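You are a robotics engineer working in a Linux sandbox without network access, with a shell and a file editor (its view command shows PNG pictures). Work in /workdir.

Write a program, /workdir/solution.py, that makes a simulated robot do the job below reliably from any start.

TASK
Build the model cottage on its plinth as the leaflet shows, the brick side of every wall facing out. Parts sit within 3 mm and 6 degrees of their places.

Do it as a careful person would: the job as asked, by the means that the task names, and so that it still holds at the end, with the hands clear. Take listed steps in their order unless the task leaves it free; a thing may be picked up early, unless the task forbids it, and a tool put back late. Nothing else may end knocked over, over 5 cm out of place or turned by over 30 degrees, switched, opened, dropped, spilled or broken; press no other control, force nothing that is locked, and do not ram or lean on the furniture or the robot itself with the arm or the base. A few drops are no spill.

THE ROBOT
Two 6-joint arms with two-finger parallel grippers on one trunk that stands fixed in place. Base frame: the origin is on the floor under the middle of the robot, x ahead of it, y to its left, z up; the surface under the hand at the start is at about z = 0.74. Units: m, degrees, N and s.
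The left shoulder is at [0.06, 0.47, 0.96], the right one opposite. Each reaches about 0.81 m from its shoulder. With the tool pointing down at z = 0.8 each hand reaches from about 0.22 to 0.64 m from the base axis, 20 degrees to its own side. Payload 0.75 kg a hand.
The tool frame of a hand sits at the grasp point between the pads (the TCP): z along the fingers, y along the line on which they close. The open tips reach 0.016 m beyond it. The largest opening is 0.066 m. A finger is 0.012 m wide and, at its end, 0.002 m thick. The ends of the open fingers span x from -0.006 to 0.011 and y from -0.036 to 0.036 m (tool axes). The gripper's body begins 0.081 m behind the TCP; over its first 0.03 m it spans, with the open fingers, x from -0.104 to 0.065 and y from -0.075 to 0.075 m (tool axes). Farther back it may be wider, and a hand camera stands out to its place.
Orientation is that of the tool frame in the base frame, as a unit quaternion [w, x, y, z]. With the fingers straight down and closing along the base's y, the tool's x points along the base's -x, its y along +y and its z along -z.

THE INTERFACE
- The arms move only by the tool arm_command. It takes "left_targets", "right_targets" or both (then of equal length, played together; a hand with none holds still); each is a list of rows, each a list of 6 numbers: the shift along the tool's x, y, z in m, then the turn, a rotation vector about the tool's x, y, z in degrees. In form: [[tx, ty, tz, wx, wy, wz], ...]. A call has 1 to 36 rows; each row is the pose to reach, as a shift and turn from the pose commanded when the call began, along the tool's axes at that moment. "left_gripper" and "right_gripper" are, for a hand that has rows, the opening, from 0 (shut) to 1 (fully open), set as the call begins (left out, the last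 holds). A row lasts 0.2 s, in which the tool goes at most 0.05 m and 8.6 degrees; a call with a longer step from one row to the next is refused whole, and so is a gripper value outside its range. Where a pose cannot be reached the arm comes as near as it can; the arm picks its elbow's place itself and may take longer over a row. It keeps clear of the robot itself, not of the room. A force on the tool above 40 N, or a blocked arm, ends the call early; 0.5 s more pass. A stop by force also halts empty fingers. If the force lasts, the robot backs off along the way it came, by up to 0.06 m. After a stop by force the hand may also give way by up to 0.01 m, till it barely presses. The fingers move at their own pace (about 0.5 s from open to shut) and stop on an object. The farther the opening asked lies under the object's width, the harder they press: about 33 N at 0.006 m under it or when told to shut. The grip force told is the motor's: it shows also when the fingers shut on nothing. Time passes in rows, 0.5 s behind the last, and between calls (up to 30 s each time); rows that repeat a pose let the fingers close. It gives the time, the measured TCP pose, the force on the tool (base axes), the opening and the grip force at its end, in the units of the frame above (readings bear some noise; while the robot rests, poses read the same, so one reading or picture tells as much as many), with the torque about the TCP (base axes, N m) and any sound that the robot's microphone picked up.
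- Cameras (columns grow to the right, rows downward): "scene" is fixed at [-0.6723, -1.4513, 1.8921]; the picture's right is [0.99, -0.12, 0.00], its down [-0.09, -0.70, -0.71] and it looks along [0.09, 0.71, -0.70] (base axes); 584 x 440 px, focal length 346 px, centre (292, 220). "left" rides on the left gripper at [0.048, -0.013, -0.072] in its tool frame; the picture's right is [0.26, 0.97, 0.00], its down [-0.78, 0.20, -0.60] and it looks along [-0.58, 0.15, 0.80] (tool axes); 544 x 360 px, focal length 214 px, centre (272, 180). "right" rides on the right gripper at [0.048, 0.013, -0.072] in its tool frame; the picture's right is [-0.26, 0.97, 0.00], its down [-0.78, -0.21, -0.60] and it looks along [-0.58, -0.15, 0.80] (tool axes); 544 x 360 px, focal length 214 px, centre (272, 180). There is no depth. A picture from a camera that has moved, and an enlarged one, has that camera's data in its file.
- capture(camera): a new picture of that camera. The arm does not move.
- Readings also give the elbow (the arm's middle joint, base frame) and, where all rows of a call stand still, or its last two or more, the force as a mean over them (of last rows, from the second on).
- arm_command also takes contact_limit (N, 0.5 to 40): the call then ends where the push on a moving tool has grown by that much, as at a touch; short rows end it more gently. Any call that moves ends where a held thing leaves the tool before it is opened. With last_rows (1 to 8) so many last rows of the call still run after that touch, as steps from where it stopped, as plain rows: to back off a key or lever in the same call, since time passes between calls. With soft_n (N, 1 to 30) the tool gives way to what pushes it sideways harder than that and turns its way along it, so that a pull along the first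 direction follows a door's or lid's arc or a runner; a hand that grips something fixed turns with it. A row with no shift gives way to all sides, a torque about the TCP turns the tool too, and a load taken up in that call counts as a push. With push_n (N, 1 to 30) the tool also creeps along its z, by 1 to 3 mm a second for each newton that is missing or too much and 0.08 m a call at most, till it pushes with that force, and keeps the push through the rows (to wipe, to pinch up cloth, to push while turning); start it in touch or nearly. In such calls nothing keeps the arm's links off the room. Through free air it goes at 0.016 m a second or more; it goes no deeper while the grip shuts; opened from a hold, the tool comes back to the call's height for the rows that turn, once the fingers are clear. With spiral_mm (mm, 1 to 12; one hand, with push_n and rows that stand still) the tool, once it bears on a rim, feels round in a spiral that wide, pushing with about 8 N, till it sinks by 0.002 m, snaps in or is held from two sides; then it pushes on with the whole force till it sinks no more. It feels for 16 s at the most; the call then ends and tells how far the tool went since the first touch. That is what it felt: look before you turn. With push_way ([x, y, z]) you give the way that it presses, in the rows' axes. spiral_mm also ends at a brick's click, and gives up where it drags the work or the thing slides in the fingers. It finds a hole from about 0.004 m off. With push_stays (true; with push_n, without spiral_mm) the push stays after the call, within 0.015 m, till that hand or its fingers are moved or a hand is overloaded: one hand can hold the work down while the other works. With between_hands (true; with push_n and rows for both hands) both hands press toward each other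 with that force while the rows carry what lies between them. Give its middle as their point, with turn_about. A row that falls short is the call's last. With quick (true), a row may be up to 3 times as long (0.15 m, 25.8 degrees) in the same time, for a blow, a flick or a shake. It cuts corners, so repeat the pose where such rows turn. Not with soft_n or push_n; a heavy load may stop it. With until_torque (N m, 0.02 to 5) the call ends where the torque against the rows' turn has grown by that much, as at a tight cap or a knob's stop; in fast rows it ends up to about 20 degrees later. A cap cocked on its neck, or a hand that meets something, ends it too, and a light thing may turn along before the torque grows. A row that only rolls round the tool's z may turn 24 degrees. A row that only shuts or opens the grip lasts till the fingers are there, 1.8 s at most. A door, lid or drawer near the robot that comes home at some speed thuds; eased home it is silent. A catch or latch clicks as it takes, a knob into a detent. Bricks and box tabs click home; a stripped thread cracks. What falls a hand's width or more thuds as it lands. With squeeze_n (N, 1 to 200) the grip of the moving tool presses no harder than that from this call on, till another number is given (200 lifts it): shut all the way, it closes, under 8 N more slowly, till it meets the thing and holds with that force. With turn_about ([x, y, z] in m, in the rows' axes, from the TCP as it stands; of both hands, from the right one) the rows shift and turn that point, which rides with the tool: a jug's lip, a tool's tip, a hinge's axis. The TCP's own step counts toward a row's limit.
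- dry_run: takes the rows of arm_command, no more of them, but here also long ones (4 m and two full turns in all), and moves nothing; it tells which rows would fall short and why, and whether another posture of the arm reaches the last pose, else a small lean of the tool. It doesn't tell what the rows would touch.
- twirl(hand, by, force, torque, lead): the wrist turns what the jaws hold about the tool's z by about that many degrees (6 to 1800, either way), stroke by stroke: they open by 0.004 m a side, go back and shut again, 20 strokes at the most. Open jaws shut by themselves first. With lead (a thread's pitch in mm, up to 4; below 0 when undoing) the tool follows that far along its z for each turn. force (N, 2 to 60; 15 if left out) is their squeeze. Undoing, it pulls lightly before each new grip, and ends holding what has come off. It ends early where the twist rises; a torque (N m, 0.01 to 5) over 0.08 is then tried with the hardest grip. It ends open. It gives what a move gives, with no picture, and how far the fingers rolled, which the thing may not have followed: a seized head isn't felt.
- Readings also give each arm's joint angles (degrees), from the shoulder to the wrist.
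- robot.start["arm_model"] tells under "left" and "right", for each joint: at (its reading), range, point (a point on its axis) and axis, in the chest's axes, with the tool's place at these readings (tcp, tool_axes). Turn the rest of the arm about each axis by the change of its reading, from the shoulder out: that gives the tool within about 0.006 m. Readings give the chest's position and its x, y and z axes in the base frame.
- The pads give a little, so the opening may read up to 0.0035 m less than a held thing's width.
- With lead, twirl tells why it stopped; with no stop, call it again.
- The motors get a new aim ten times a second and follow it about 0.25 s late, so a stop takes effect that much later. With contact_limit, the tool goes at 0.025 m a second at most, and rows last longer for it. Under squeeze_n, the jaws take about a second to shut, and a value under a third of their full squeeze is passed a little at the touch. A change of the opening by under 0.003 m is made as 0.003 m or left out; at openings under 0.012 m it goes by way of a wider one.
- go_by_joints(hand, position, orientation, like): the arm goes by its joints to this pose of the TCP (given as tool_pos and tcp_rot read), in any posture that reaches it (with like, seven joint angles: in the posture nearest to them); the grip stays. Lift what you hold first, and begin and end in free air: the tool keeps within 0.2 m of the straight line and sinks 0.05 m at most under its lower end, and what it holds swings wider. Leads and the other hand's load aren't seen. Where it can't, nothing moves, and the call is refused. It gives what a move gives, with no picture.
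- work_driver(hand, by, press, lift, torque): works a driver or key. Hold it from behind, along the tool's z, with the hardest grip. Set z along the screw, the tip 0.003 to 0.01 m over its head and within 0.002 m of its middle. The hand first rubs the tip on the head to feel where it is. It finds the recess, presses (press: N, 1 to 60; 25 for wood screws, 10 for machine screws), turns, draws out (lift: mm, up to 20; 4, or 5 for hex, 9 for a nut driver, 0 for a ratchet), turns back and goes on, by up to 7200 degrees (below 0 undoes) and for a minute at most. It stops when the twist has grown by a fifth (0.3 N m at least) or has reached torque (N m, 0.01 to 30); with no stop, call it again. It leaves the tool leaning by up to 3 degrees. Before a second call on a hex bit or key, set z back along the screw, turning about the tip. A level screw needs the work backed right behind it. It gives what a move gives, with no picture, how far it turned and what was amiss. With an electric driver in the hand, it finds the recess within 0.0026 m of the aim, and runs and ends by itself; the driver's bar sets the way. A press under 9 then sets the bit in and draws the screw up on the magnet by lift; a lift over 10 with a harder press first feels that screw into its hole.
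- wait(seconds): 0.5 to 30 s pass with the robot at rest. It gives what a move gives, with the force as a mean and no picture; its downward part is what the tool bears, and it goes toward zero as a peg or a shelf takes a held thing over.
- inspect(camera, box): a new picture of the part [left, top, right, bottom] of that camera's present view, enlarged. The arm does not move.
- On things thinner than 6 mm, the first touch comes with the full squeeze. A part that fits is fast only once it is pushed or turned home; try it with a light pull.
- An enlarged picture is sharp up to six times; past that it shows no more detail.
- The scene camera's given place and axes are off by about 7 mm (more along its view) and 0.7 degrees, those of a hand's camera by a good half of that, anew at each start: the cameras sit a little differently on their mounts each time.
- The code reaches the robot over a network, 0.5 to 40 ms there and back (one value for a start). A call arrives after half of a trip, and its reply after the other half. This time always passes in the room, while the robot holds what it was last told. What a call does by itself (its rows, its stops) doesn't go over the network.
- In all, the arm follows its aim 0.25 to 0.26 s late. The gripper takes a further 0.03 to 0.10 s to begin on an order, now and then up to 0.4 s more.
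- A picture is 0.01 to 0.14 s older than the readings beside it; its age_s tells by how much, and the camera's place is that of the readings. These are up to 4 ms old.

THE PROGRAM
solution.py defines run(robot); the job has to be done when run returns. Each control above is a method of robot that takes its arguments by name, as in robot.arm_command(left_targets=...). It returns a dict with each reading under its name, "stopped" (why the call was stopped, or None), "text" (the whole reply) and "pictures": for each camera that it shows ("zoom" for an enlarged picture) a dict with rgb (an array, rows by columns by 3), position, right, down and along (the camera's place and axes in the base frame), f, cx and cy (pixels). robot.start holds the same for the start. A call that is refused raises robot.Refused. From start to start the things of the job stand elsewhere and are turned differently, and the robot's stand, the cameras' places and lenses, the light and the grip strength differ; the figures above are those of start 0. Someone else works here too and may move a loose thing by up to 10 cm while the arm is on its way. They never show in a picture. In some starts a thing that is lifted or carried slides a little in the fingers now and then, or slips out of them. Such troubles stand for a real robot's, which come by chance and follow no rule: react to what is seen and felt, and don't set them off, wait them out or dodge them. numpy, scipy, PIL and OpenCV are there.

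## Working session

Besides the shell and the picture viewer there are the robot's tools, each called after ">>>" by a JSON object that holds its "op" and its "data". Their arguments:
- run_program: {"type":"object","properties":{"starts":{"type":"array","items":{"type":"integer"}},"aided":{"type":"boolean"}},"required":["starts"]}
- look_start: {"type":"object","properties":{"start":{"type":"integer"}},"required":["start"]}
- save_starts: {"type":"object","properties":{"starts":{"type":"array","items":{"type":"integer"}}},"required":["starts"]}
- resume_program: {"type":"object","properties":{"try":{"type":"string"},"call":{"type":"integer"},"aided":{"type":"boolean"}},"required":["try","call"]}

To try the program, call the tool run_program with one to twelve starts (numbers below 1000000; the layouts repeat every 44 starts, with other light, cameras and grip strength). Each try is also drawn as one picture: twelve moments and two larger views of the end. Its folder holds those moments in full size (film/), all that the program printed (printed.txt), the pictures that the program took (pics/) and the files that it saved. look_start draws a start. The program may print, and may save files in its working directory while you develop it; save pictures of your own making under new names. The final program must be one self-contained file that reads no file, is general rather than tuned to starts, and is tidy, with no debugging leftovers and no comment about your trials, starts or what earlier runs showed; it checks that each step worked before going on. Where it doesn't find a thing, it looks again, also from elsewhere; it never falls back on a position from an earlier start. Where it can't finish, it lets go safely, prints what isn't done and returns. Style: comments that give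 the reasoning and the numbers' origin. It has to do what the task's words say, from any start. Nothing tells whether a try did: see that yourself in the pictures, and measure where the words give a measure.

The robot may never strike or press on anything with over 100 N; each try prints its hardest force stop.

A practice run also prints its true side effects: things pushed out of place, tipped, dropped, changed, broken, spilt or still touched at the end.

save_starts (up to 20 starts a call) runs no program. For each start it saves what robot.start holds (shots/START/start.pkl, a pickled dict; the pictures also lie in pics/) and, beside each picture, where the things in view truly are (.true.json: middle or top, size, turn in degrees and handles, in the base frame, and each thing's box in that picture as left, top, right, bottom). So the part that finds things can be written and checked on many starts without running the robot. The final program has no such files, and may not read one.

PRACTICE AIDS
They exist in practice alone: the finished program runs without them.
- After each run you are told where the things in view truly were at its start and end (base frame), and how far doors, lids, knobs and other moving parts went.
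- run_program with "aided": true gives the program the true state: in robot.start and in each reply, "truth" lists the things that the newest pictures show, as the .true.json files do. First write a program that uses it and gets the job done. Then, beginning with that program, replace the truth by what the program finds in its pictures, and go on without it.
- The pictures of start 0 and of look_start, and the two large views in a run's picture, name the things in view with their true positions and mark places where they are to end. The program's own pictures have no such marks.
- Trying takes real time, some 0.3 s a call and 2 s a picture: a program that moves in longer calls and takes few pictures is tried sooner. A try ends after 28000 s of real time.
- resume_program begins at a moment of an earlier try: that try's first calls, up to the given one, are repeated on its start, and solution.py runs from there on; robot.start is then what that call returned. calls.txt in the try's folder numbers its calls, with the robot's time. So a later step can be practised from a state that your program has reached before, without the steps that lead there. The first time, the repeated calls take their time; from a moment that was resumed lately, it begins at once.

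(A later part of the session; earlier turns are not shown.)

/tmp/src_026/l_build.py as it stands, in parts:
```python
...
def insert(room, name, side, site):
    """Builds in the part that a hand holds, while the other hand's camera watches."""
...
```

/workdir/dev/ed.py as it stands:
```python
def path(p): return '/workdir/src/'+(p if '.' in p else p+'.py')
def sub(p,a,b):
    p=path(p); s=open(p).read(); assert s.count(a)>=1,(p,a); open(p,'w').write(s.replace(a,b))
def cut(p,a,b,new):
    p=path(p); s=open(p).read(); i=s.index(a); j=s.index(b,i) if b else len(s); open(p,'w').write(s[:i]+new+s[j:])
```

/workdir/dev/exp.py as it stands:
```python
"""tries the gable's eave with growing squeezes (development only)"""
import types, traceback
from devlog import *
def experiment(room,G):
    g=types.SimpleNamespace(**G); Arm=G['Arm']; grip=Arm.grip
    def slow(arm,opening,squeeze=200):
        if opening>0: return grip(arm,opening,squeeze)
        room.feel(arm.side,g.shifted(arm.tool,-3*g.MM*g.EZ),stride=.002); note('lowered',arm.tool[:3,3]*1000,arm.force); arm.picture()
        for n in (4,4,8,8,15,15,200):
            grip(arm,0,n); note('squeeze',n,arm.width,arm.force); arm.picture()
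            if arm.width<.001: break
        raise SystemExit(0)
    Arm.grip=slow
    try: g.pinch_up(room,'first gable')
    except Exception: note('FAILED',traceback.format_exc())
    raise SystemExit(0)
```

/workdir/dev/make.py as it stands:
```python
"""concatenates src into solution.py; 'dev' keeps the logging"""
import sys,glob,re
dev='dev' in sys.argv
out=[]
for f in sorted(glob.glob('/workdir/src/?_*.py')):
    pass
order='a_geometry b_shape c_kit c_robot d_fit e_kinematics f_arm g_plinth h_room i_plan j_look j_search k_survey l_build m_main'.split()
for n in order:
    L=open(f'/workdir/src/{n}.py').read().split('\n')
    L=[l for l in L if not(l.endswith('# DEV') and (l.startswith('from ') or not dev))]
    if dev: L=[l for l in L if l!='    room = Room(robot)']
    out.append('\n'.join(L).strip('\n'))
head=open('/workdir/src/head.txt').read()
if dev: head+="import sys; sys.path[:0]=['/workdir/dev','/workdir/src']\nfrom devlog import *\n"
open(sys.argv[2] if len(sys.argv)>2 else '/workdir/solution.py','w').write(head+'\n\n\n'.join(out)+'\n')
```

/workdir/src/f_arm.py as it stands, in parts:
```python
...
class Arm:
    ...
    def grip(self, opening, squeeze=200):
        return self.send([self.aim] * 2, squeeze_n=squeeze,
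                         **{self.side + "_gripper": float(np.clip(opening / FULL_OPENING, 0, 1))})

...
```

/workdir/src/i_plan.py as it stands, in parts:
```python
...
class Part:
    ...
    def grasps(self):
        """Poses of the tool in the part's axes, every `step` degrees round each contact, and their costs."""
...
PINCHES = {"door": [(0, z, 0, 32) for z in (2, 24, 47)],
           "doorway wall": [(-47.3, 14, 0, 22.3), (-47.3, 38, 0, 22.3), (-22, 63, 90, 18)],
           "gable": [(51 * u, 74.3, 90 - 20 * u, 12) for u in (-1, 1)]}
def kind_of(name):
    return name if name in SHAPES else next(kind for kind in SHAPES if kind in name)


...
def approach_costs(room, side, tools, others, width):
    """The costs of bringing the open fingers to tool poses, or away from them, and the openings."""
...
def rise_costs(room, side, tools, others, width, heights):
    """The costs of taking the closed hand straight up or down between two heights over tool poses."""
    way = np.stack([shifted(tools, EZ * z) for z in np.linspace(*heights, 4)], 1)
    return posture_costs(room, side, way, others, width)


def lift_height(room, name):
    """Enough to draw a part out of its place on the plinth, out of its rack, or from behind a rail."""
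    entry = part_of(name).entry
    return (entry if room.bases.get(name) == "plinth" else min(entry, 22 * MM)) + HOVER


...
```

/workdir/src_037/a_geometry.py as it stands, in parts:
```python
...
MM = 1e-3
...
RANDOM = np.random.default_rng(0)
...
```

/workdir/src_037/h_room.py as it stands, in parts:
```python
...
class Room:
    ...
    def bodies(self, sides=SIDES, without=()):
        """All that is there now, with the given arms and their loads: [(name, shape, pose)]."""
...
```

View /tmp/a.jpg

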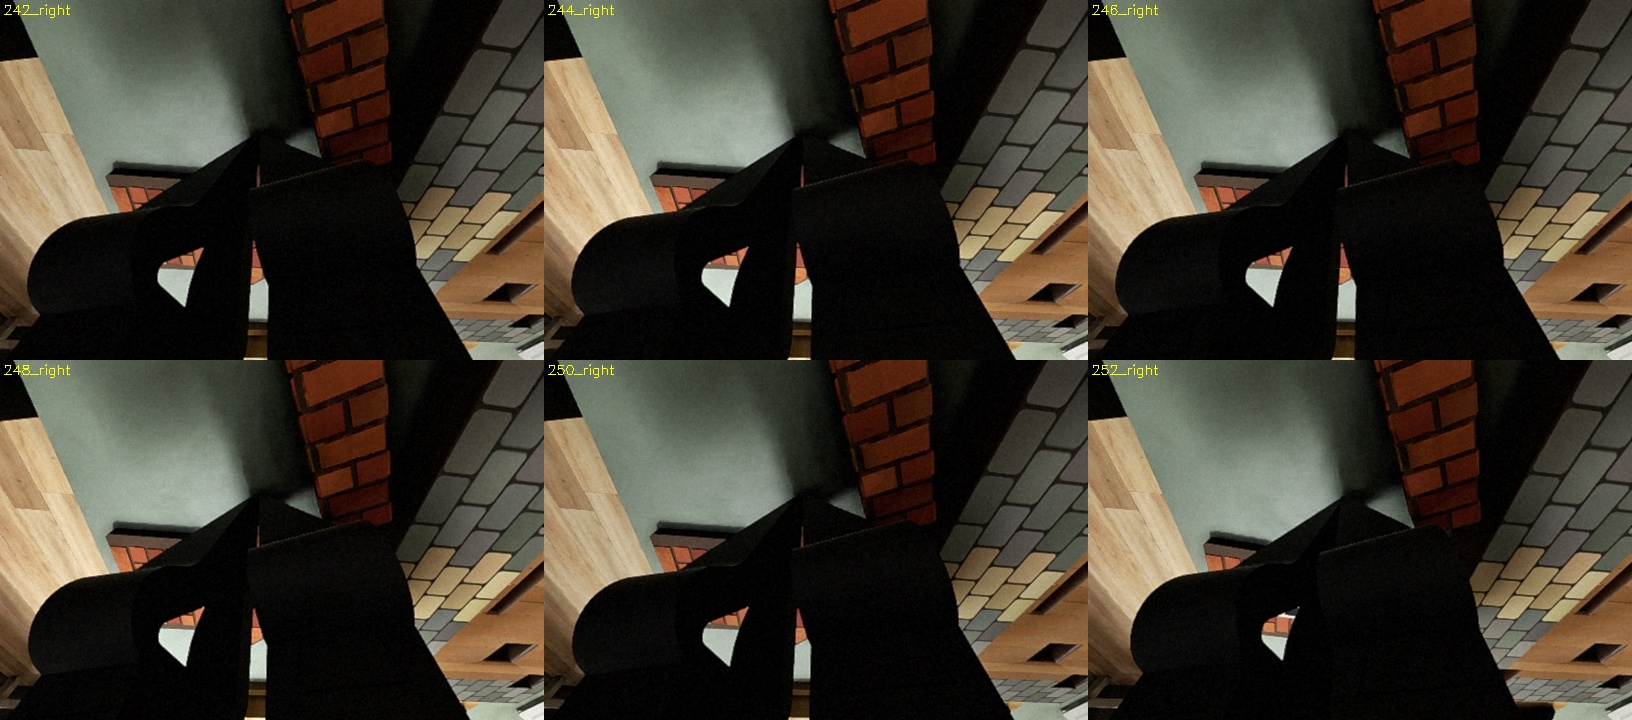

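```bash
cd /workdir; python - <<'E'
import sys; sys.path.insert(0,'/workdir/dev')
from ed import sub,cut
sub('i_plan','''[(51 * u, 74.3, 90 - 20 * u, 12) for u in (-1, 1)]}
''','''[(49 * u, 75, 90 - 20 * u, 12) for u in (-1, 1)]}
PINCH_FORCE = 14        # newtons; the full squeeze shoots a wedge out
''')
sub('i_plan','''def span(room''','''def by_edges(name, grasps):
    return (kind_of(name) in PINCHES) & (np.abs(grasps[..., 1, 1]) < 0.5)


def span(room''')
sub('i_plan','''    pinched = (kind_of(name) in PINCHES) & (np.abs(grasps[:, 1, 1]) < 0.7)       # too weak a hold to build with
''','')
sub('i_plan','''    return np.where(pinched, np.inf, costs.min(0)), part.turns[turn], shorts[short]''','''    return np.where(by_edges(name, grasps), np.inf, costs.min(0)), part.turns[turn], shorts[short]      # a pinch is too weak''')
sub('l_build','''    arm.grip(0)
    if not part_of''','''    arm.grip(0, PINCH_FORCE if by_edges(name, grasp) else FULL_SQUEEZE)
    if not part_of''')
sub('f_arm','squeeze=200','squeeze=FULL_SQUEEZE')
sub('f_arm','FULL_OPENING = 0.066\n','FULL_OPENING, FULL_SQUEEZE = 0.066, 200\n')
E
grep -n "grip(" src/*.py | grep -v "def \|remeasure"; cp dev/exp_drop.py dev/exp.py; python dev/make.py dev; sed -n 135,260p src/i_plan.py
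```

```text
src/h_room.py:176:            arm.grip(FULL_OPENING)
src/l_build.py:29:    arm.grip(0, PINCH_FORCE if by_edges(name, grasp) else FULL_SQUEEZE)
src/l_build.py:32:        arm.grip(opening)
src/l_build.py:40:    room.arms[side].grip(approach_costs(room, side, tool[None], room.bodies((), [name]), width)[1][0])
src/l_build.py:60:    room.arms[taker].grip(width + play)
src/l_build.py:64:    room.arms[giver].grip(span(room, giver, name) + play)
src/l_build.py:74:    arm.grip(approach_costs(room, side, arm.tool[None], room.bodies((), [name]), span(room, side, name))[1][0])
        cost = 1.5 * (1 + tools[:, 2, 2]) + (short > 0) + short / 0.015 + 0.4 * (np.arange(len(tools)) >= len(grasps))
        cost += 0.5 * rise_costs(room, side, tools, others, part.width, (short, part.entry + HOVER))
        able = np.isfinite(cost)
        cost[able] += approach_costs(room, side, shifted(tools[able], EZ * short), others, part.width)[0]
        costs.append(cost)
        if cost.min() < 1.5 and len(grasps) > 1:
            break
    costs = np.reshape(costs, (-1, len(grasps)))
    short, turn = np.divmod(costs.argmin(0), len(part.turns))
    return np.where(by_edges(name, grasps), np.inf, costs.min(0)), part.turns[turn], shorts[short]      # a pinch is too weak


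@functools.lru_cache(maxsize=None)
def meeting_postures(side):
    """Easy postures that put a hand between the shoulders, well over the kit."""
    n = 30000
    Q = inverse(side, pose(RANDOM.uniform((0.28, -0.08, 1.0), (0.44, 0.08, 1.16), (n, 3)),
                           Rotation.from_quat(RANDOM.normal(size=(n, 4))).as_matrix()))
    Q = Q[allowed(Q)]
    return Q[np.argsort(strain(Q))[:3000]]


def meeting(room, name, giver, grasp, take):
    """The giver's posture for handing a thing over, or None."""
    part, taker, others = part_of(name), OTHER[giver], room.bodies((), [name])
    Q = meeting_postures(giver)
    tools = {giver: forward(giver, Q)}
    tools[taker] = tools[giver] @ inv(grasp) @ take
    costs = np.zeros(len(Q))
    for side in SIDES:
        for T in (tools[side], tools[side] @ BACK):
            P = inverse(side, T)
            costs += np.where(allowed(P), strain(P) + 0.1 * (P[:, 3] ** 2), np.inf)
    for i in np.argsort(costs)[:min(8, np.isfinite(costs).sum())]:
        postures = {side: inverse(side, np.array([tools[side][i], tools[side][i] @ BACK])) for side in SIDES}
        forearm = {side: room.links(side, postures[side][0], part.width)[1:] for side in SIDES}
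        if all(room.gaps(side, postures[side], others + forearm[OTHER[side]], part.width + ROOMY,
                         (part.shape, inv(grasp)) if side == giver else None, cap=0.03).min() >= 0.03 for side in SIDES):
            return Q[i]
    return None


HANDOVER_COST = 5


def handover_costs(room, name, giver, grasps, takes, besides, limit):
    """The cost for each grasp of the giver and each of the taker, with what the pair costs
    `besides`; infinite where the open hands come within 7 mm. The pairs are tried in the order
    of their promise, as long as they may beat `limit`, a function of the costs so far."""
    mine, theirs = (hand_shape(side, opening_of(span(room, side, name) + TIGHT + 3 * MM)) for side in (giver, OTHER[giver]))
    between = inv(grasps)[:, None] @ takes
    facing, pads = between[..., 2, 2], np.linalg.norm(between[..., :3, :3] @ PAD + between[..., :3, 3] - PAD, axis=2)
    least = np.where((facing < 0.55) & (pads > 0.02), besides + HANDOVER_COST + 0.5 * (facing + 0.4) ** 2, np.inf)
    costs, order = np.full(least.shape, np.inf), cheapest(least, 30000)
    for first in range(0, len(order), 1000):
        pairs = tuple(order[first:first + 1000].T)
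        if least[pairs][0] >= limit(costs):
            break
        gaps = clearance(solids_of([(None, theirs, between[pairs])]), solids_of([(None, mine, np.eye(4))]), 0.02)
        costs[pairs] = np.where(gaps > 7 * MM, least[pairs] + 4 * (1 - gaps / 0.02) ** 2, np.inf)
    return costs


def cheapest(costs, count):
    """The indices of the least of some costs, without the infinite ones."""
    order = np.argsort(costs, axis=None)[:min(count, np.isfinite(costs).sum())]
    return order if costs.ndim == 1 else np.transpose(np.unravel_index(order, costs.shape))


def handover_series(room, name, starts, ends, limit):
    """The cheapest series [(side, grasp)] with up to three changes of hands that costs less than
    `limit`, or None. starts: side -> (grasps, costs); ends: side -> costs of the part's grasps."""
    grasps, found, limit = part_of(name).grasps[0], None, min(limit, 50.0)
    between = grasps[np.isclose(np.sin(4 * np.arccos(np.clip(grasps[:, 2, 2], -1, 1))), 0)]     # every 45 degrees
    # A front: the hand that has the part, its possible grasps, their costs and the series that lead there.
    fronts = [(side, G, costs, [[(side, grasp)] for grasp in G]) for side, (G, costs) in starts.items()]
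    for _ in range(3):
        for giver, G, costs, series in fronts:
            taker = OTHER[giver]
            total = handover_costs(room, name, giver, G, grasps, costs[:, None] + ends[taker],
                                   lambda c: min(limit, np.partition(c, 9, axis=None)[9]))
            for i, k in cheapest(total, 30):
                whole = series[i] + [(taker, grasps[k])]
                if total[i, k] < limit and all(meeting(room, name, side, grasp, take) is not None
                                               for (side, grasp), (_, take) in zip(whole, whole[1:])):
                    limit, found = total[i, k], whole
        bound, onward = limit - HANDOVER_COST - min(end.min() for end in ends.values()), []
        for giver, G, costs, series in fronts:
            total = handover_costs(room, name, giver, G, between, costs[:, None], lambda c: bound)
            onward.append((OTHER[giver], between, total.min(0),
                           [series[i] + [(OTHER[giver], grasp)] for i, grasp in zip(total.argmin(0), between)]))
        fronts = onward
    return found


def plan(room, names, sites):
    """Which of some like parts goes to the first of their sites, and by what series of grasps; or None.
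    After troubles the costs are blurred, so that another way gets its turn."""
    grasps = part_of(names[0]).grasps[0]

    def blurred(costs):
        return costs + RANDOM.exponential(0.5 * room.setbacks, costs.shape)

    ends = [blurred(np.array([place_costs(room, names[0], room.places["plinth"] @ site, side, grasps)[0] for side in SIDES]))
            for site in sites]
    for side, (name, grasp) in room.held.items():
        direct = place_costs(room, name, room.places["plinth"] @ sites[0], side, inv(grasp)[None])[0][0]
        series = handover_series(room, name, {side: (inv(grasp)[None], np.zeros(1))}, dict(zip(SIDES, ends[0])), direct)
        return (name, series or [(side, inv(grasp))]) if series or np.isfinite(direct) else None
    picks = [blurred(pick_costs(room, name)) for name in names]
    # Each site should get a part that needs no change of hands, and the first one a part that can be had now.
    guess = np.array([[min((pick + end).min(), pick.min() + end.min() + HANDOVER_COST + 2, 100 if k == 0 else 30)
                       for k, end in enumerate(ends)] for pick in picks])
    orders = sorted(itertools.permutations(range(len(names))), key=lambda order: guess[order, range(len(order))].sum())
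    for i in dict.fromkeys(order[0] for order in orders):
        direct = picks[i] + ends[0]
        series = handover_series(room, names[i], {side: (grasps, costs) for side, costs in zip(SIDES, picks[i])},
                                 dict(zip(SIDES, ends[0])), direct.min())
        series = series or [(SIDES[arm], grasps[k]) for arm, k in cheapest(direct, 1)]
        if series:
            return names[i], series
    return None
```

>>> {"op": "resume_program", "data": {"try": "041_start433", "call": 190, "aided": true}}

```text
start 433: the program ran to its end; ended at 739 s after 25 calls; force stops 0; side effects: none; picture: runs/046_start433/film.png
truly, at the start (base frame, m): cottage plinth middle [0.531, -0.093, 0.753], turned -90.0 degrees; corner pier middle [0.411, -0.009, 0.752], turned -155.0 degrees; corner pier middle [0.474, 0.1, 0.794], turned -90.0 degrees; corner pier middle [0.546, 0.1, 0.794], turned -90.0 degrees; corner pier middle [0.673, 0.175, 0.783], turned -23.0 degrees; doorway wall middle [0.395, 0.233, 0.786], turned -90.0 degrees; weathered wall middle [0.46, 0.233, 0.786], turned -90.0 degrees; gable wall middle [0.535, 0.233, 0.81], turned -90.0 degrees; gable wall middle [0.61, 0.233, 0.81], turned -90.0 degrees; model door middle [0.408, -0.278, 0.79], turned -90.0 degrees; chimney stack middle [0.408, -0.448, 0.839], turned -90.0 degrees; model lamp post middle [0.408, -0.343, 0.799], turned -90.0 degrees; slate roof middle [0.553, -0.342, 0.784], turned -90.0 degrees; wall parts board middle [0.51, 0.185, 0.755], turned -90.0 degrees; roof parts board middle [0.493, -0.363, 0.753], turned -90.0 degrees
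truly, at the end (base frame, m): cottage plinth middle [0.531, -0.093, 0.753], turned -90.0 degrees; corner pier middle [0.411, -0.009, 0.752], turned -155.0 degrees; corner pier middle [0.474, 0.1, 0.794], turned -90.0 degrees; doorway wall middle [0.395, 0.233, 0.786], turned -90.0 degrees; weathered wall middle [0.46, 0.233, 0.786], turned -90.0 degrees; gable wall middle [0.373, -0.113, 0.743], turned -86.0 degrees; gable wall middle [0.61, 0.233, 0.81], turned -90.0 degrees; model door middle [0.408, -0.278, 0.79], turned -90.0 degrees; chimney stack middle [0.408, -0.448, 0.839], turned -90.0 degrees; model lamp post middle [0.408, -0.343, 0.799], turned -90.0 degrees; slate roof middle [0.553, -0.342, 0.784], turned -90.0 degrees; wall parts board middle [0.51, 0.185, 0.755], turned -90.0 degrees; roof parts board middle [0.493, -0.363, 0.753], turned -90.0 degrees; cottage leaflet middle [0.803, -0.075, 0.873], turned -89.0 degrees
```

```bash
cd /workdir; cut -c1-200 runs/046_start433/log.txt; cat runs/046_start433/moves.txt | head
```

```text
[   1    1] checkpoint 190 found first gable
[   1    2] judge first gable False [ -69.49   69.11  -67.52 -231.68   51.46  -20.65]
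[   2    2] swivel first gable inf left 0.029192388155425113 [-0.69 -0.72 -0.01] [ -0.   0. 104.]
[   2    2] pinch first gable 3.6670184329965894 right 0.012 [[ 0.02 -0.01  1.    0.32]
 [-1.    0.01  0.02 -0.1 ]
 [-0.01 -1.   -0.01  0.75]] [7.0, 4.0, 4.4, 3.7, inf, 4.7, inf, 4.6]
[   2    2]   at [-49.     0.71  75.  ] [ 0.09 -0.23 -0.97]
[  10    2]   fit1 first gable [('r', 0.62, 191)] {} moved [-0.03 -0.52 -0.05 -0.01 -0.35  0.36]
[  13    2] close first gable [ 0.01  0.12  0.09  0.87  0.49 -0.38] [0.1 2.2 1.7]
[  17    2] TROUBLE the right hand shut to 0.0 mm, which is not the first gable
[  59    6]   fit2 first gable [('1', 0.62, 250), ('1', 0.63, 250), ('1', 0.63, 250)] {'plinth': 0.74} moved [-0.77  0.27  2.72 -4.33 -8.41 -1.69]
[  59    6] judge first gable False [ -71.17   66.56  -66.19 -237.19   40.75  -22.01]
[  59    6] checkpoint 208 found first gable
[  59    6] judge first gable False [ -71.17   66.56  -66.19 -237.19   40.75  -22.01]
[  60    6] swivel first gable inf left 0.029192388155425113 [-0.66 -0.75 -0.  ] [ -0.  -0. 104.]
[  60    7] pinch first gable 4.32753737558826 right 0.012 [[ 0.07 -0.    1.    0.31]
 [-1.   -0.    0.07 -0.12]
 [-0.   -1.   -0.    0.74]] [7.8, 4.3, 5.5, 7.6, inf, 4.5, inf, 4.8]
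[  60    7]   at [-49.     0.71  75.  ] [ 0.1  -0.24 -0.97]
[  67    7]   fit3 first gable [('r', 0.74, 223)] {} moved [ 1.41 -1.15 -0.3   0.97  0.29  1.1 ]
[  72    7] close first gable [-0.01 -0.35 -0.02  0.69 -0.96 -0.36] [0.8 1.7 1. ]
[  78    7] TROUBLE the right hand shut to 0.0 mm, which is not the first gable
[   9] r 1 - [ 0.08  0.21  0.02  0.29 -1.22 -1.26] [ 0.6 -0.1  1.6] 21.3 
[  11] r 1 - [ 0.08  0.27 -0.07  0.13  0.22  0.25] [1.2 1.4 1.5] 21.3 
[  13] r 1 T [ 0.01  0.12  0.09  0.87  0.49 -0.38] [0.1 2.2 1.7] 21.3 
[  22] r 1 T [-0.06 -0.09 -0.09  0.38  0.62  0.22] [ 0.3 -0.8 -3.2] 21.0 
[  25] r 2 T [-0.04 -0.01  0.04 -0.13  0.8   0.44] [ 0.3 -0.1 -2.7] 21.0 
[  34] r 1 - [ 0.11  0.04  0.07 -0.43  1.08 -0.75] [ 5.  -0.3  2.9] 65.9 
[  40] l 1 - [-0.16 -0.04  0.11  3.65  0.84  1.29] [-4.5  4.   1.1] 65.9 
[  44] l 1 - [-0.15  0.35 -0.18 -0.43 -1.53  0.47] [-3.9  8.7 -1.3] 65.9 
[  50] l 1 - [ 0.04  0.05  0.14 -1.7  -0.29 -0.23] [3.5 0.  1. ] 65.9 
[  56] r 1 - [ 0.15 -0.44 -0.36  1.37 -0.73  2.24] [-2.5 -2.9  1.9] 65.9 
```

```bash
cd /workdir; python - <<'E'
import sys; sys.path.insert(0,'/workdir/dev')
from ed import sub,cut
cut('i_plan','# Where a thin part that lies flat','\n\ndef kind_of','''# Where a thin part that lies flat can be pinched by its edges: x, z, the way that the fingers close (degrees
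# from x) and the width between them. The other walls have no parallel edges within the hand's opening.
PINCHES = {"door": [(0, z, 0, 32) for z in (2, 24, 47)],
           "doorway wall": [(-47.3, 14, 0, 22.3), (-47.3, 38, 0, 22.3), (-22, 63, 90, 18)]}
''')
cut('i_plan','def by_edges','def span(room','')
sub('i_plan','''    costs = []
    for short in shorts:''','''    pinched = (name in PINCHES) & (np.abs(grasps[:, 1, 1]) < 0.7)       # too weak a hold to build with
    costs = []
    for short in shorts:''')
sub('i_plan','''np.where(by_edges(name, grasps), np.inf, costs.min(0)), part.turns[turn], shorts[short]      # a pinch is too weak''','np.where(pinched, np.inf, costs.min(0)), part.turns[turn], shorts[short]')
sub('l_build','arm.grip(0, PINCH_FORCE if by_edges(name, grasp) else FULL_SQUEEZE)','arm.grip(0)')
sub('f_arm','FULL_OPENING, FULL_SQUEEZE = 0.066, 200\n','FULL_OPENING = 0.066\n')
sub('f_arm','squeeze=FULL_SQUEEZE','squeeze=200')
sub('m_main','PINCHES.get(kind_of(name), ())','PINCHES.get(name, ())')
sub('m_main','''        costs = (approach_costs(room, side, tools, room.bodies(()), width * MM)[0] + 4 * np.abs(tilts) + RANDOM.exponential(0.5 * room.setbacks) +
                 0.5 * rise_costs(room, side, tools, room.bodies((), [name]), width * MM, (0, lift_height(room, name))))
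''','''        costs = approach_costs(room, side, tools, room.bodies(()), width * MM)[0] + 4 * np.abs(tilts)
        costs += 0.5 * rise_costs(room, side, tools, room.bodies((), [name]), width * MM, (0, lift_height(room, name)))
        costs += RANDOM.exponential(0.5 * room.setbacks)
''')
E
rm dev/exp.on; diff -r src_037 src -x __pycache__ | grep -c '^[<>]'; sed -n 85,300p src/l_build.py
```

```text
81
    in_a_hole = clearance(solids_of([(name, part.shape, T[None])]), solids_of(others), 0.01)[0] < -5 * MM
    if in_a_hole or pick_costs(room, name).min() < BARELY:
        return False
    pads, options = T @ part.grasps[0] @ pose(PAD), []
    for side, angle in itertools.product(SIDES, np.array([-45, -30, -15, 15, 30, 45]) * DEG):
        tools = pose(pads[:, :3, 3], rot(EZ * angle) @ pads[:, :3, :3]) @ pose(-PAD)
        width = min((part.width + 0.02 * abs(np.sin(angle))) / np.cos(angle), FULL_OPENING - TIGHT)     # pads 20 mm wide
        costs = (approach_costs(room, side, tools, others + [(name, part.shape, T)], width)[0] + part.grasps[1] + 3 * abs(angle) +
                 0.5 * rise_costs(room, side, tools, others, part.width, (0, lift_height(room, name))))
        options.append((costs.min(), side, inv(T) @ tools[costs.argmin()], width))
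    cost, side, grasp, width = min(options, key=lambda option: option[0])
    note("swivel", name, cost, side, width, (T @ grasp)[:3, 2], apply(grasp, PAD) / MM)  # DEV
    if cost < BARELY:
        take_hold(room, name, side, grasp, width)
        note("swivelled", room.arms[side].width, room.arms[side].force)  # DEV
        let_go(room, side)
        lose(room, name)
    return cost < BARELY


def turn_plinth(room, name, site):
    """If no arm can well bring a part to its site, turns the plinth and draws it nearer by its stack, gripped as
    low as can be: to 16 degrees and 20 mm from where it first lay at the most. Tells whether it did."""
    def reach(state):
        return min(place_costs(state, name, state.places["plinth"] @ site, side, part_of(name).grasps[0])[0].min() for side in SIDES)

    if "stack" not in room.built or reach(room) < BARELY:
        return False
    stack, options = PARTS["stack"], []
    grasps = stack.grasps[0]
    for turn, shift in itertools.product((-16, 16), (0, -20)):
        after = room.imagined()
        move_base(after, "plinth", nudged(room.first_plinth, spread((0, 0, turn), (shift, 0, 0))))
        gap = clearance(solids_of([(None, SHAPES["plinth"], after.places["plinth"][None])]),
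                        solids_of([body for body in room.bodies(()) if body[0] in RACKS]), 0.01)[0]
        for side in SIDES if gap > 5 * MM else ():
            costs = sum(approach_costs(state, side, state.places["stack"] @ grasps, state.bodies((), ["stack"]), stack.width)[0]
                        for state in (room, after)) + 30 * (grasps @ np.r_[PAD, 1])[:, 2]
            options.append((costs.min() + reach(after), side, grasps[costs.argmin()], after.places["plinth"]))
    cost, side, grasp, goal = min(options, key=lambda option: option[0], default=[np.inf] * 4)
    note("turn plinth", [round(o[0], 1) for o in options])  # DEV
    if cost < BARELY:
        take_hold(room, "stack", side, grasp, stack.width)
        riding = inv(room.arms[side].tool) @ room.places["plinth"]
        try:
            room.feel(side, goal @ inv(riding))
            note("turned", change_to(goal @ inv(riding), room.arms[side].tool) / spread(1, 1), room.arms[side].force)  # DEV
        finally:
            move_base(room, "plinth", room.arms[side].tool @ riding)
            let_go(room, side)
        with keeping_high(room):
            find_again(room, "plinth")
            note("plinth off its goal", change_to(goal, room.places["plinth"]) / spread(1, 1))  # DEV
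        review(room, BASES[:2])
    return cost < BARELY


class Insertion:
    """Builds in the part that a hand holds, while the other hand's camera watches. Heights count from its seat."""

    def __init__(self, room, side, site):
        self.room, self.side, self.arm, self.site = room, side, room.arms[side], site
        self.name = room.held[side][0]
        self.part = part_of(self.name)
        # Walls slide between two piers, and the pot goes on the stack. These guides stand loosely, so the
        # part is aimed at their tops as they are seen. The roof hides the stack, and is aimed by the plinth.
        kind = "stack" if self.name == "pot" else "pier" if self.part.entry > 0.05 else None
        self.guides = sorted((n for n in room.built if kind_of(n) == kind), key=lambda n: apart(room.built[n], site)[0])[:2]
        self.lean = np.zeros(3)
        self.hover = self.part.entry + HOVER

    def target(self, height):
        return shifted(self.room.places["plinth"] @ self.site, EZ * height + self.lean)

    def tool(self, height):
        return self.target(height) @ inv(self.room.held[self.side][1])

    def miss(self, height, points):
        """How far the part is from where it should be at that height, at points near it."""
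        return apply(self.room.pose_of(self.name) @ inv(self.target(height)), points) - points

    def mouths(self):
        """Where the part first meets what it goes into."""
        tops = [top_of(self.room, n, self.room.places[n]) for n in (["stack"] if self.name == "roof" else self.guides)]
        return np.array(tops or [self.target(0)[:3, 3]])

    def placing(self):
        """The cost, the best way round and the height to let go at, for the part as it is held."""
        room = self.room
        return [x[0] for x in place_costs(room, self.name, room.places["plinth"] @ self.site, self.side, inv(room.held[self.side][1])[None])]

    def way(self):
        """The hand's poses from waiting to drawing back."""
        last = self.tool(self.placing()[2])
        return np.array([self.tool(self.hover), self.tool(self.part.entry), last, last @ BACK])

    def sight(self, move, guesses=(None,), limit=0.6 * MM):
        room = self.room
        way = [("unknown", shape, T) for q in inverse(self.side, self.way()) if np.isfinite(q).all()
               for _, shape, T in room.links(self.side, q, self.part.width + ROOMY)]
        fit = observe(room, self.side, self.name, GRIP_SLACK, self.guides, self.mouths().mean(0), way, move, guesses, limit)
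        if not fit:
            raise Trouble(f"the {self.name} is not seen in the hand")
        if self.guides:
            back = room.places["plinth"] @ inv(fit.poses["plinth"])
            self.lean = (np.mean([top_of(room, n, back @ fit.poses[n]) for n in self.guides], 0) - self.mouths().mean(0)) * [1, 1, 0]

    def line_up(self):
        """Brings the part to just over its place. The joints stick and slip, the more so on a
        short way; so where the readings are off, it comes down anew from higher up."""
        height = self.part.entry + 4 * MM
        for attempt in range(5):
            if attempt or np.abs(self.miss(self.hover, self.mouths())[:, :2]).max() > 2 * MM:
                self.room.slide(self.side, self.tool(self.hover + 6 * MM))
            self.room.slide(self.side, self.tool(height))
            note("  line up", self.miss(height, self.mouths()).ravel() / MM)  # DEV
            if np.abs(self.miss(height, self.mouths())[:, :2]).max() < (0.7 + 0.15 * attempt) * MM:
                break

    def press(self, height, jiggles):
        """Whether the hand goes down to that height. The arm is soft: each millimetre that it
        falls short presses with one or two newtons."""
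        room, arm = self.room, self.arm
        room.feel(self.side, self.tool(height))
        for size in (*jiggles, None):
            note("  press", size, round(height / MM), change_to(self.tool(height), arm.tool) / spread(1, 1), arm.force)  # DEV
            if arm.tool[2, 3] - self.tool(height)[2, 3] < 2.5 * MM:
                return True
            if size:
                arm.jiggle(room.line(self.side, [self.tool(height)])[-1], size)
                room.check_load(self.side)
        return False

    def enter(self, height):
        """Whether the part gets in. A tenon is pushed along its own axis; a broad part that rests
        on one of its guides swings in the fingers instead, which only the cameras tell."""
        self.line_up()
        if not self.guides and self.name != "roof":
            return self.press(height, (1, 2))
        if not (self.press(height + 3.5 * MM, ()) and self.press(height, ())):
            return False
        lean = self.lean
        self.sight(move=False, limit=1.2 * MM)
        if self.name == "pot":      # which hides the stack's top now
            self.lean = lean
        miss = self.miss(height, self.mouths() + self.lean)
        note("  entered", miss.ravel() / MM)  # DEV
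        return max(np.abs(miss[:, :2]).max(), miss[:, 2].max(), np.ptp(miss[:, 2])) < 4.5 * MM

    def lower(self, inside):
        """Takes the part down from just inside its place; tells whether it may be let go. The roof is
        not pressed on the stack, nor left on it; by friction alone the hand may lag 7 mm."""
        roof = self.name == "roof"
        for height in np.arange(self.placing()[2] - 0.5 * MM, inside - 2 * MM, 0.022)[::-1]:
            if not (self.press(height, () if roof else (1, 2)) or roof and (self.arm.tool - self.tool(height))[2, 3] < 7 * MM):
                return not roof
        return True

    def release(self):
        """Lets go and looks how the part sits. If that was short of its seat, it may have stuck anywhere on its way down."""
        room, name = self.room, self.name
        left = room.pose_of(name)[2, 3] - self.target(0)[2, 3]
        note("seat", left / MM, self.arm.force)  # DEV
        let_go(room, self.side, "plinth")
        room.places[name] = self.target(0)
        guesses = [T for height in np.arange(0, max(left, 0) + 4 * MM, 6 * MM) for T in twins_of(room, name, self.target(height))]
        if not observe(room, self.side, name, spread(2, 1.5), (), middle_of(room, name), (), False, guesses, 0.9 * MM):
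            raise Trouble(f"the {name} is not seen in its place")
        if not (judge(room, name, room.places[name], 0.75) or look_closely(room, name, "plinth", 0.85)):
            raise Trouble(f"the {name} does not sit right")

    def arrive(self):
        """Brings the part to where it waits over its place, and tells whether that was far.
        If so it comes straight down the last 3 cm, as far as the arm's reach allows."""
        room, side, goal = self.room, self.side, self.tool(self.hover)
        far = np.greater(apart(self.arm.tool, goal), (0.025, 12 * DEG)).any()
        if far:
            above = inverse(side, shifted(goal, 0.03 * EZ))
            room.go(side, above if allowed(above) else inverse(side, goal), self.way())
        room.slide(side, goal)
        return far

    def run(self):
        room, side, name, inside = self.room, self.side, self.name, self.part.entry - 9 * MM
        for attempt in range(9):
            cost, turn, _ = self.placing()
            if not np.isfinite(cost):
                raise Trouble(f"the {name} has shifted in the hand")
            self.site = self.site @ turn
            self.sight(self.arrive() or attempt % 3 == 0, twins_of(room, name, room.pose_of(name)))
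            distance, angle = apart(room.pose_of(name), self.target(self.hover))
            note("hover", name, "lean", self.lean / MM, change_to(self.target(self.hover), room.pose_of(name)) / spread(1, 1))  # DEV
            # The arm's errors change with its posture, so a long correction is looked at again.
            if distance < 9 * MM and angle < 3 * DEG and np.isfinite(self.placing()[0]):
                if self.enter(inside) and self.lower(inside):
                    return self.release()
                room.slide(side, shifted(self.arm.tool, EZ * (self.tool(self.hover) - self.arm.tool)[2, 3]), touching=True)
        raise Trouble(f"the {name} does not go into its place")


def build(room, name, series, site):
    """Takes a part through a series of grasps to its site."""
    note("plan", name, [(s, (apply(g, PAD) / MM).round(), g[:3, 2]) for s, g in series])  # DEV
    if not room.held:
        pick(room, name, *series[0], part_of(name).width)
    for (giver, _), (_, take) in zip(series, series[1:]):
        hand_over(room, name, giver, take)
    checkpoint(room, "holding " + name)  # DEV
    Insertion(room, series[-1][0], site).run()
```

```bash
cd /workdir; cat src/head.txt; cat src/h_room.py; sed -n 80,190p src/j_look.py
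```

```text
"""Builds the model cottage on its plinth, in the order of the leaflet.

The arms are soft and their readings are degrees off, so everything rests on the hands' cameras:
models of the parts are fitted to the edges in their pictures. The plinth first serves to calibrate
the arms. Then each part is measured before it is gripped, again over its place (with the other hand
watching from the side), and once more when it has been let go. After any trouble the robot draws
back, looks the whole kit over, searches for what is missing and goes on from there.
"""
from f_arm import *  # DEV

# ----------------------------------------------------------------------------
# Moving about without touching anything
# ----------------------------------------------------------------------------
OTHER = dict(zip(SIDES, SIDES[::-1]))
DOWN = np.diag([-1.0, 1, -1])
# The joints' ranges less a margin. The elbow stays bent by 15 degrees, as a stretched arm
# is hard to steer, and the wrist by 18, as its two roll joints would line up.
LOWEST = np.array([-110, -60, 26, -168, 18, -168]) * DEG
HIGHEST = np.array([110, 67, 150, 168, 121, 168]) * DEG
EFFORT = np.array([1.5, 1.5, 1.2, 0.6, 0.6, 0.35])      # how much a joint's turning counts in a way's length
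HOME = {side: inverse(side, pose((0.24, y, 1.10), DOWN)) for side, y in zip(SIDES, (0.5, -0.5))}


class Trouble(Exception):
    """A step did not work; the message says what was seen or felt."""


def allowed(Q, by=0.0):
    """Within the ranges, widened by so much; the bulky side of the hand must not fold back against the forearm."""
    folded = Q[..., 4] + 22 * DEG * np.maximum(0, -np.cos(Q[..., 5])) > HIGHEST[4] + by
    return ((Q > LOWEST - by) & (Q < HIGHEST + by)).all(-1) & ~folded


def strain(Q):
    """A cost for postures near full stretch, a straight wrist or the ends of the ranges."""
    room = np.minimum(Q - LOWEST, HIGHEST - Q) / (np.array([10, 10, 22, 60, 20, 20]) * DEG)
    return (np.clip(1 - room, 0, 1) ** 2).sum(-1)


class Room:
    """The arms, and the things as far as they are known."""

    def __init__(self, robot):
        self.robot = robot
        self.arms = {side: Arm(robot, side) for side in SIDES}
        self.shapes = {"surroundings": SURROUNDINGS}
        self.places = {"surroundings": np.eye(4)}       # things at rest
        self.bases = {}                                 # name -> the board or plinth that it rests on
        self.built = {}                                 # name -> its place on the plinth
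        self.lost = dict.fromkeys(NAMES)                # name -> where it was last, if it has been seen
        self.held = {}                                  # side -> (name, pose in the tool)
        self.widths = {}                                # side -> the opening read when it was gripped
        self.doubtful = {}                              # name -> its pose: built in, but not seen to sit right
        self.unsure = set()                             # parts that were found lying anyhow, perhaps taken for a lookalike
        self.blocked = []                               # (side, pose) that a hand did not get to
        self.first_plinth = None                        # the pose that the plinth was found at
        self.setbacks = 0                               # troubles since the last part went in

    def imagined(self):
        """A copy, to try out a guess in."""
        twin = copy.copy(self)
        twin.__dict__.update({key: dict(value) for key, value in vars(self).items() if isinstance(value, dict)})
        return twin

    def holder(self, name):
        return next((side for side in self.held if self.held[side][0] == name), None)

    def pose_of(self, name):
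        side = self.holder(name)
        return self.arms[side].tool @ self.held[side][1] if side else self.places[name]

    def links(self, side, Q, width):
        """An arm's bodies at many postures: [(name, shape, poses)]."""
        tool, axes, points = chain(side, Q)
        y, z = axes[..., 2, :], axes[..., 3, :]
        return [(side, hand_shape(side, opening_of(width)), tool),
                (side + " forearm", FOREARM_SHAPE, pose(points[..., 2, :], np.stack([cross(y, z), y, z], -1)))]

    def bodies(self, sides=SIDES, without=()):
        """All that is there now, with the given arms and their loads: [(name, shape, pose)]."""
        found = [(name, self.shapes[name], T) for name, T in self.places.items()]
        for side in sides:
            arm = self.arms[side]
            found += [(name, shape, arm.bias @ T) for name, shape, T in self.links(side, arm.q, arm.width)]
            if side in self.held:
                name, grasp = self.held[side]
                found.append((name, self.shapes[name], arm.tool @ grasp))
        return [body for body in found if body[0] not in without]

    def gaps(self, side, Q, others, width=None, load=None, cap=0.025):
        """How clear an arm, with a load (shape, pose in the tool), stays of other bodies."""
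        moving = self.links(side, Q, self.arms[side].width if width is None else width)
        if load:
            moving.append((None, load[0], moving[0][2] @ load[1]))
        return clearance(solids_of(moving), solids_of(others), cap)

    def load(self, side):
        if side in self.held:
            return self.shapes[self.held[side][0]], self.held[side][1]
        return None

    def route(self, side, goal, margin):
        """Via points from here to a posture, or None: the shortest way through a net of likely
        postures, whose links are checked only when a way uses them."""
        start, others, load = self.arms[side].q, self.bodies([OTHER[side]]), self.load(side)
        ends = np.array([start, goal])
        tools, end_gaps = forward(side, ends), np.maximum(self.gaps(side, ends, others, load=load), 0)
        nodes = [ends, [HOME[side]]]
        for d in (0.04, 0.09, 0.16):
            nodes += [inverse(side, shifted(tools, EZ * d)), inverse(side, tools @ pose(-EZ * d)),
                      ends - np.array([0, 2.2 * d, 0, 0, 0, 0]), ends + np.array([0, -4 * d, 2.5 * d, 0, 0, 0])]
        nodes = np.concatenate(nodes)
        likely = nodes[np.isfinite(nodes).all(1)]
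        a, b = likely[RANDOM.integers(len(likely), size=(2, 70))]
        nodes = np.r_[likely, a + (b - a) * RANDOM.random((70, 6)) + RANDOM.normal(size=(70, 6)) * 6 * DEG]

        def clear(Q):
            # Close to the ends the way need not be clearer than they are.
            away = np.linalg.norm(forward(side, Q)[:, None, :3, 3] - tools[:, :3, 3], axis=2)
            need = np.minimum(margin, (end_gaps - 1.5 * MM + 0.15 * away).min(1))
            return (self.gaps(side, Q, others, load=load, cap=margin) >= need) | (need < 0)

        nodes = nodes[(np.arange(len(nodes)) < 2) | allowed(nodes) & clear(nodes)]
        costs = np.linalg.norm((nodes[:, None] - nodes) * EFFORT, axis=2) + 0.2
        checked = set()
        for _ in range(200):
            total, previous = dijkstra(costs, indices=0, return_predecessors=True)
            if not np.isfinite(total[1]):
                break
            way = [1]
            while way[0]:
                way.insert(0, previous[way[0]])
            for i, k in set(zip(way, way[1:])) - checked:
                share = np.linspace(0, 1, int(costs[i, k] / 0.025))[:, None]     # about every centimetre
                if not clear(nodes[i] + share * (nodes[k] - nodes[i])).all():
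                    costs[i, k] = costs[k, i] = 0
                    break
                checked.add((i, k))
            else:
                return nodes[way[1:]]
        return None

    def draw_back(self, side):
        """Takes a hand away from what it is close to: empty fingers backward and a load straight up,
        unless another way gets it clear much sooner."""
        arm, others = self.arms[side], self.bodies([OTHER[side]])
        for _ in range(4):
            ways = 0.03 * unit([EZ if side in self.held else -arm.tool[:3, 2], EZ, EZ + EX, EX, EY, -EY])
            Q = inverse(side, shifted(arm.tool, ways[:, None] * np.linspace(0, 1, 4)[:, None]))
            able = allowed(Q, 4 * DEG).all(1)
            if not able.any():
                break
            gaps = self.gaps(side, Q[able].reshape(-1, 6), others, load=self.load(side)).reshape(-1, 4)
            merit = np.where(gaps.min(1) > gaps[:, 0] - 2 * MM, gaps.sum(1) + 0.03 * (np.flatnonzero(able) == 0), -np.inf)
            if gaps[0, 0] > 0.015 or merit.max() == -np.inf:
                break
            self.feel(side, shifted(arm.tool, ways[able][merit.argmax()]))

    def send_home(self, side):
        self.draw_back(side)
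        self.visit(side, HOME[side])

    def go(self, side, goal, onward=()):
        """Brings an arm to a posture, from which its hand is to go straight on to the poses `onward`.
        The other arm goes home if it is in the way."""
        other, Q = OTHER[side], np.array([goal, *(inverse(side, tool) for tool in onward)])
        if not np.isfinite(goal).all():
            raise Trouble(f"a pose is out of the {side} arm's reach")
        theirs = [body for body in self.bodies([other]) if body[0] not in self.places]
        if other not in self.held and self.gaps(side, Q[np.isfinite(Q).all(1)], theirs, load=self.load(side)).min() < 0.022:
            self.send_home(other)
        if not self.visit(side, goal):
            self.draw_back(side)
            if not self.visit(side, goal):
                self.send_home(other)
                if not (self.visit(side, goal) or self.visit(side, goal, margin=0.007)):
                    raise Trouble(f"no free way for the {side} arm")

    def open_wide(self, side):
        """Gets the fingers of an empty hand out of its camera's way, if they have the room."""
        arm = self.arms[side]
        if (side not in self.held and arm.width < FULL_OPENING - 3 * MM
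                and self.gaps(side, arm.q[None], self.bodies([OTHER[side]]), FULL_OPENING)[0] > 6 * MM):
            arm.grip(FULL_OPENING)

    def go_home(self):
        for side in sorted(SIDES, key=lambda side: -self.arms[side].tool[2, 3]):
            self.go(side, HOME[side])

    def visit(self, side, posture, margin=0.016):
        """Brings an arm to a posture if the way is free as things stand, and tells whether it was."""
        if np.abs(self.arms[side].q - posture).max() < 0.01:
            return True
        way = self.route(side, posture, margin)
        if way is not None:
            self.arms[side].bias = np.eye(4)
            self.follow(side, way)
        return way is not None

    def follow(self, side, path, stride=None, **options):
        stopped = self.arms[side].follow(path, stride or (0.025 if side in self.held else 0.04), **options)
        self.check_load(side)
        if stopped:
            raise Trouble(f"the {side} arm was stopped: {stopped}")

    def line(self, side, goals):
        """The postures along straight ways of the tool from pose to pose."""
        corners, way = inv(self.arms[side].bias) @ [self.arms[side].tool, *goals], []
        for a, b in zip(corners, corners[1:]):
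            distance, angle = apart(a, b)
            n = int(max(distance / 0.03, angle / (8 * DEG))) + 1
            way.extend(nudged(a, change_to(a, b) * np.arange(1, n + 1)[:, None] / n))
        path = inverse(side, np.array(way))
        if not ((path > LOWEST - 9 * DEG) & (path < HIGHEST + 4 * DEG)).all():
            raise Trouble(f"a straight move is out of the {side} arm's reach")
        return path

    def slide(self, side, *goals, stride=0.012, touching=False):
        self.follow(side, self.line(side, goals), stride, touching=touching)

    def feel(self, side, *goals, stride=0.005):
        """A slow straight move that may end on something. Friction alone changes the force reading by up to 15 N."""
        stopped = self.arms[side].follow(self.line(side, goals), stride, touching=True, contact_limit=20)
        self.check_load(side)
        return stopped

    def check_load(self, side):
        """The thinnest part, the door, reads 3.7 mm between the pads."""
        if side in self.held:
            name, width = self.held[side][0], self.arms[side].width
            change, self.widths[side] = width - self.widths[side], width
            if width < 2 * MM:
                grasp = self.held.pop(side)[1]
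                if not self.holder(name):
                    self.lost[name] = self.arms[side].tool @ grasp
                raise Trouble(f"the {name} has left the {side} hand")
            if abs(change) > 2 * MM:
                raise Trouble(f"the {name} has shifted in the {side} hand")

    def viewpoints(self, side, points, distance, others, elevation=(25, 90), count=250, margin=0.02):
        """Free postures that aim the camera at points, their cameras, and which points each one sees."""
        arm, n = self.arms[side], 30 * count
        self.open_wide(side)
        bearing, roll = RANDOM.uniform(-np.pi, np.pi, (2, n))
        R = about(2, bearing) @ about(1, np.pi / 2 + RANDOM.uniform(*elevation, n) * DEG) @ about(2, roll)
        # The fingers leave the picture free from the tool's z axis to 25 degrees beside it.
        turn = R @ about(1, 12 * DEG)
        eyes = (points.min(0) + points.max(0)) / 2 - RANDOM.uniform(*distance, (n, 1)) * R[:, :, 2]
        Q = inverse(side, pose(eyes - turn @ arm.mount[:3, 3], turn))
        Q = Q[allowed(Q) & (np.abs(Q[:, 3]) < 100 * DEG)][:2 * count]
        Q = Q[self.gaps(side, Q, others, load=self.load(side), cap=margin) >= margin][:count]
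        return Q, forward(side, Q) @ arm.mount, self.visible(side, Q, points, real(others))

    def visible(self, side, Q, points, others):
        """For each posture, which of the points are in the picture and not hidden."""
        arm, tools = self.arms[side], forward(side, Q)
        local = (points - tools[:, None, :3, 3]) @ tools[:, :3, :3]
        seen = (local - arm.mount[:3, 3]) @ arm.mount[:3, :3]
        free = (np.abs(seen[..., :2]) * arm.f < seen[..., 2:] * (PICTURE / 2 - 6)).all(2)
        own = [(side, hand_shape(side, opening_of(arm.width)), np.eye(4))]
        own += [("load", *self.load(side))] if side in self.held else []
        free[free] = unhidden(arm.mount[:3, 3], local[free], own, 2 * MM)
        view, point = np.nonzero(free)
        free[free] = unhidden((tools @ arm.mount)[view, :3, 3], points[point], others, -0.5 * MM)
        return free


def real(bodies):
    """Without the margins that are only kept clear of."""
    return [body for body in bodies if body[0] not in ("surroundings", "outskirts", "unknown")]


def solids_of(bodies):
    return [(solid, T) for _, shape, T in bodies for solid in shape.solids]

def adopt(room, fit, name):
    """Takes over what a fit found for a thing, the hands and the bases. Built parts count as
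    being in their places, lest errors add up."""
    for base in set(BASES) & set(fit.priors):
        move_base(room, base, fit.poses[base])
    for side in set(SIDES) & set(fit.priors):
        room.arms[side].bias = fit.poses[side] @ inv(forward(side, room.arms[side].q))
    if room.holder(name):
        room.held[room.holder(name)] = name, inv(fit.poses[room.holder(name)]) @ fit.poses[name]
    elif name not in BASES and name not in room.built:
        room.places[name] = fit.poses[name]


def surround(room, name, by=0.015):
    """The corners of a box round a thing."""
    shape = room.shapes[name]
    return apply(room.pose_of(name), shape.bounds.corners + by * np.sign(shape.bounds.corners - shape.middle))


def recognise(room, views, name, slack, landmarks, guesses=(None,)):
    """The fit of a thing that is about where it is expected, or at one of some guesses; or None.
    Its `rivals` are the poses of the unlike fits that it does not clearly beat."""
    def rating(fit):
        support, count = fit.support(name)
        return support * count / (count + 10)

    for factor in (1, 3):
        fits = [measure(room, views, name, slack * factor, landmarks, guess) for guess in guesses]
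        # What was believed of the way round came from other views, and counts a little.
        fit = max(fits, key=lambda f: rating(f) - LEAD / 2 * (apart(f.poses[name], room.pose_of(name))[1] > 45 * DEG))
        fit.rivals = [f.poses[name] for f in fits if rating(f) > rating(fit) - LEAD
                      and np.greater(apart(f.poses[name], fit.poses[name]), (4 * MM, 45 * DEG)).any()]
        support, count = fit.support(name)
        note_fit(room, fit, name)  # DEV
        if support > SEEN and count >= 12:
            return fit
    return None


def look(room, sides, name, slack, landmarks=()):
    """Measures a thing with the cameras as they stand; tells whether it was where it is expected."""
    fit = recognise(room, [room.arms[side].picture(surround(room, name)) for side in sides], name, slack, landmarks)
    if fit:
        adopt(room, fit, name)
    return fit is not None


def skin(room, name, near=None, count=40):
    """Some points just off a thing's faces, all over it or on its third nearest to a point, and their normals."""
    T, patches = room.pose_of(name), room.shapes[name].patches
    if near is not None:
        patches = patches[np.argsort(np.linalg.norm(apply(T, patches[:, :3]) - near, axis=1))[:len(patches) // 3]]
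    patches = patches[RANDOM.permutation(len(patches))[:count]]
    return apply(T, patches[:, :3] + 2 * MM * patches[:, 3:6]), patches[:, 3:6] @ T[:3, :3].T


def watch(room, side, groups, others, taken):
    """Brings a camera to where it sees the most of each group (points, normals, weight), and
    from another side than the cameras `taken`."""
    points, normals = (np.concatenate([group[k] for group in groups]) for k in (0, 1))
    middle = groups[0][0].mean(0)
    Q, cameras, free = room.viewpoints(side, points, (0.19, 0.33), others, (8, 60), margin=0.025)
    sight = cameras[:, None, :3, 3] - points
    shown = free * np.sqrt(np.maximum((unit(sight) * normals).sum(2), 0)) / np.linalg.norm(sight, axis=2)
    score = -0.3 * strain(Q) - 0.05 * np.linalg.norm((Q - room.arms[side].q) * EFFORT, axis=1)
    for part, (_, _, weight) in zip(np.split(shown, np.cumsum([len(g[0]) for g in groups]), 1), groups):
        score += weight * np.log(part.mean(1) + 0.02)
    for eye in taken:
        score += 0.7 * np.log(np.linalg.norm(cross(unit(cameras[:, :3, 3] - middle), unit(eye - middle)), axis=1) + 0.05)
    if not any(room.visit(side, q) for q in Q[np.argsort(-score)[:8]]):
        raise Trouble(f"no place for the {side} hand to watch from")


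def top_of(room, name, T):
    return apply(T, EZ * room.shapes[name].corners[:, 2].max())


def observe(room, side, name, slack, guides, point, way=(), move=True, guesses=(None,), limit=0.6 * MM):
    """Measures a part against what it is to meet: the tops of its guides, or else the plinth at a point. The
    hand that handles it looks, and the other one from the side. That one keeps out of the `way` (bodies), and
    goes on to further places while the views disagree or leave a doubt over `limit`. Returns the fit or None."""
    own, watcher = room.arms[side], room.arms[OTHER[side]]
    anchors = {guide: top_of(room, guide, room.places[guide]) for guide in guides} or {"plinth": point}
    near = neighbours(room, point, [name, *guides], 0.12, 3 - len(guides) // 2)
    eyes = [(own.tool @ own.mount)[:3, 3]]
    focus = anchors
    if name == "roof":      # it hides what is near, and its place along the ridge shows only from the side
        near, focus, eyes = room.built, {"plinth": None}, eyes + [apply(room.pose_of(name), EX)] * 2
    landmarks = list(dict.fromkeys(["plinth", *guides] + [n for n in near if n in room.built and n != name]))
    groups = [(*skin(room, name), 1.0)] + [(*skin(room, n, p, 40 // len(focus)), 0.7 / len(focus)) for n, p in focus.items()]
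    scope = np.concatenate([surround(room, name)] + [points for points, _, _ in groups[1:]])
    groups += [(*skin(room, n, count=25), 0.6 / len(landmarks)) for n in landmarks]
    views, best = [], None
    for _ in range(3):
        if move or views:
            views[1:] = [view.kept() for view in views[1:]]
            watch(room, watcher.side, groups, room.bodies([side]) + list(way), [(view.tool @ view.mount)[:3, 3] for view in views] or eyes)
        views = (views or [own.picture(scope)]) + [watcher.picture(scope)]
        fit = recognise(room, views, name, slack, landmarks, guesses)
        if fit:
            best, doubt = fit, max(fit.doubt(name, *anchor) for anchor in anchors.items())
            note("   doubt", round(doubt / MM, 2), "rivals", len(fit.rivals))  # DEV
            if doubt < limit and fit.weakest(name) > (SEEN + SURE) / 2 and not fit.rivals:
                break
            guesses = [fit.poses[name], *fit.rivals] if len(guesses) > 1 else guesses
    if best:
        adopt(room, best, name)
    return best
```

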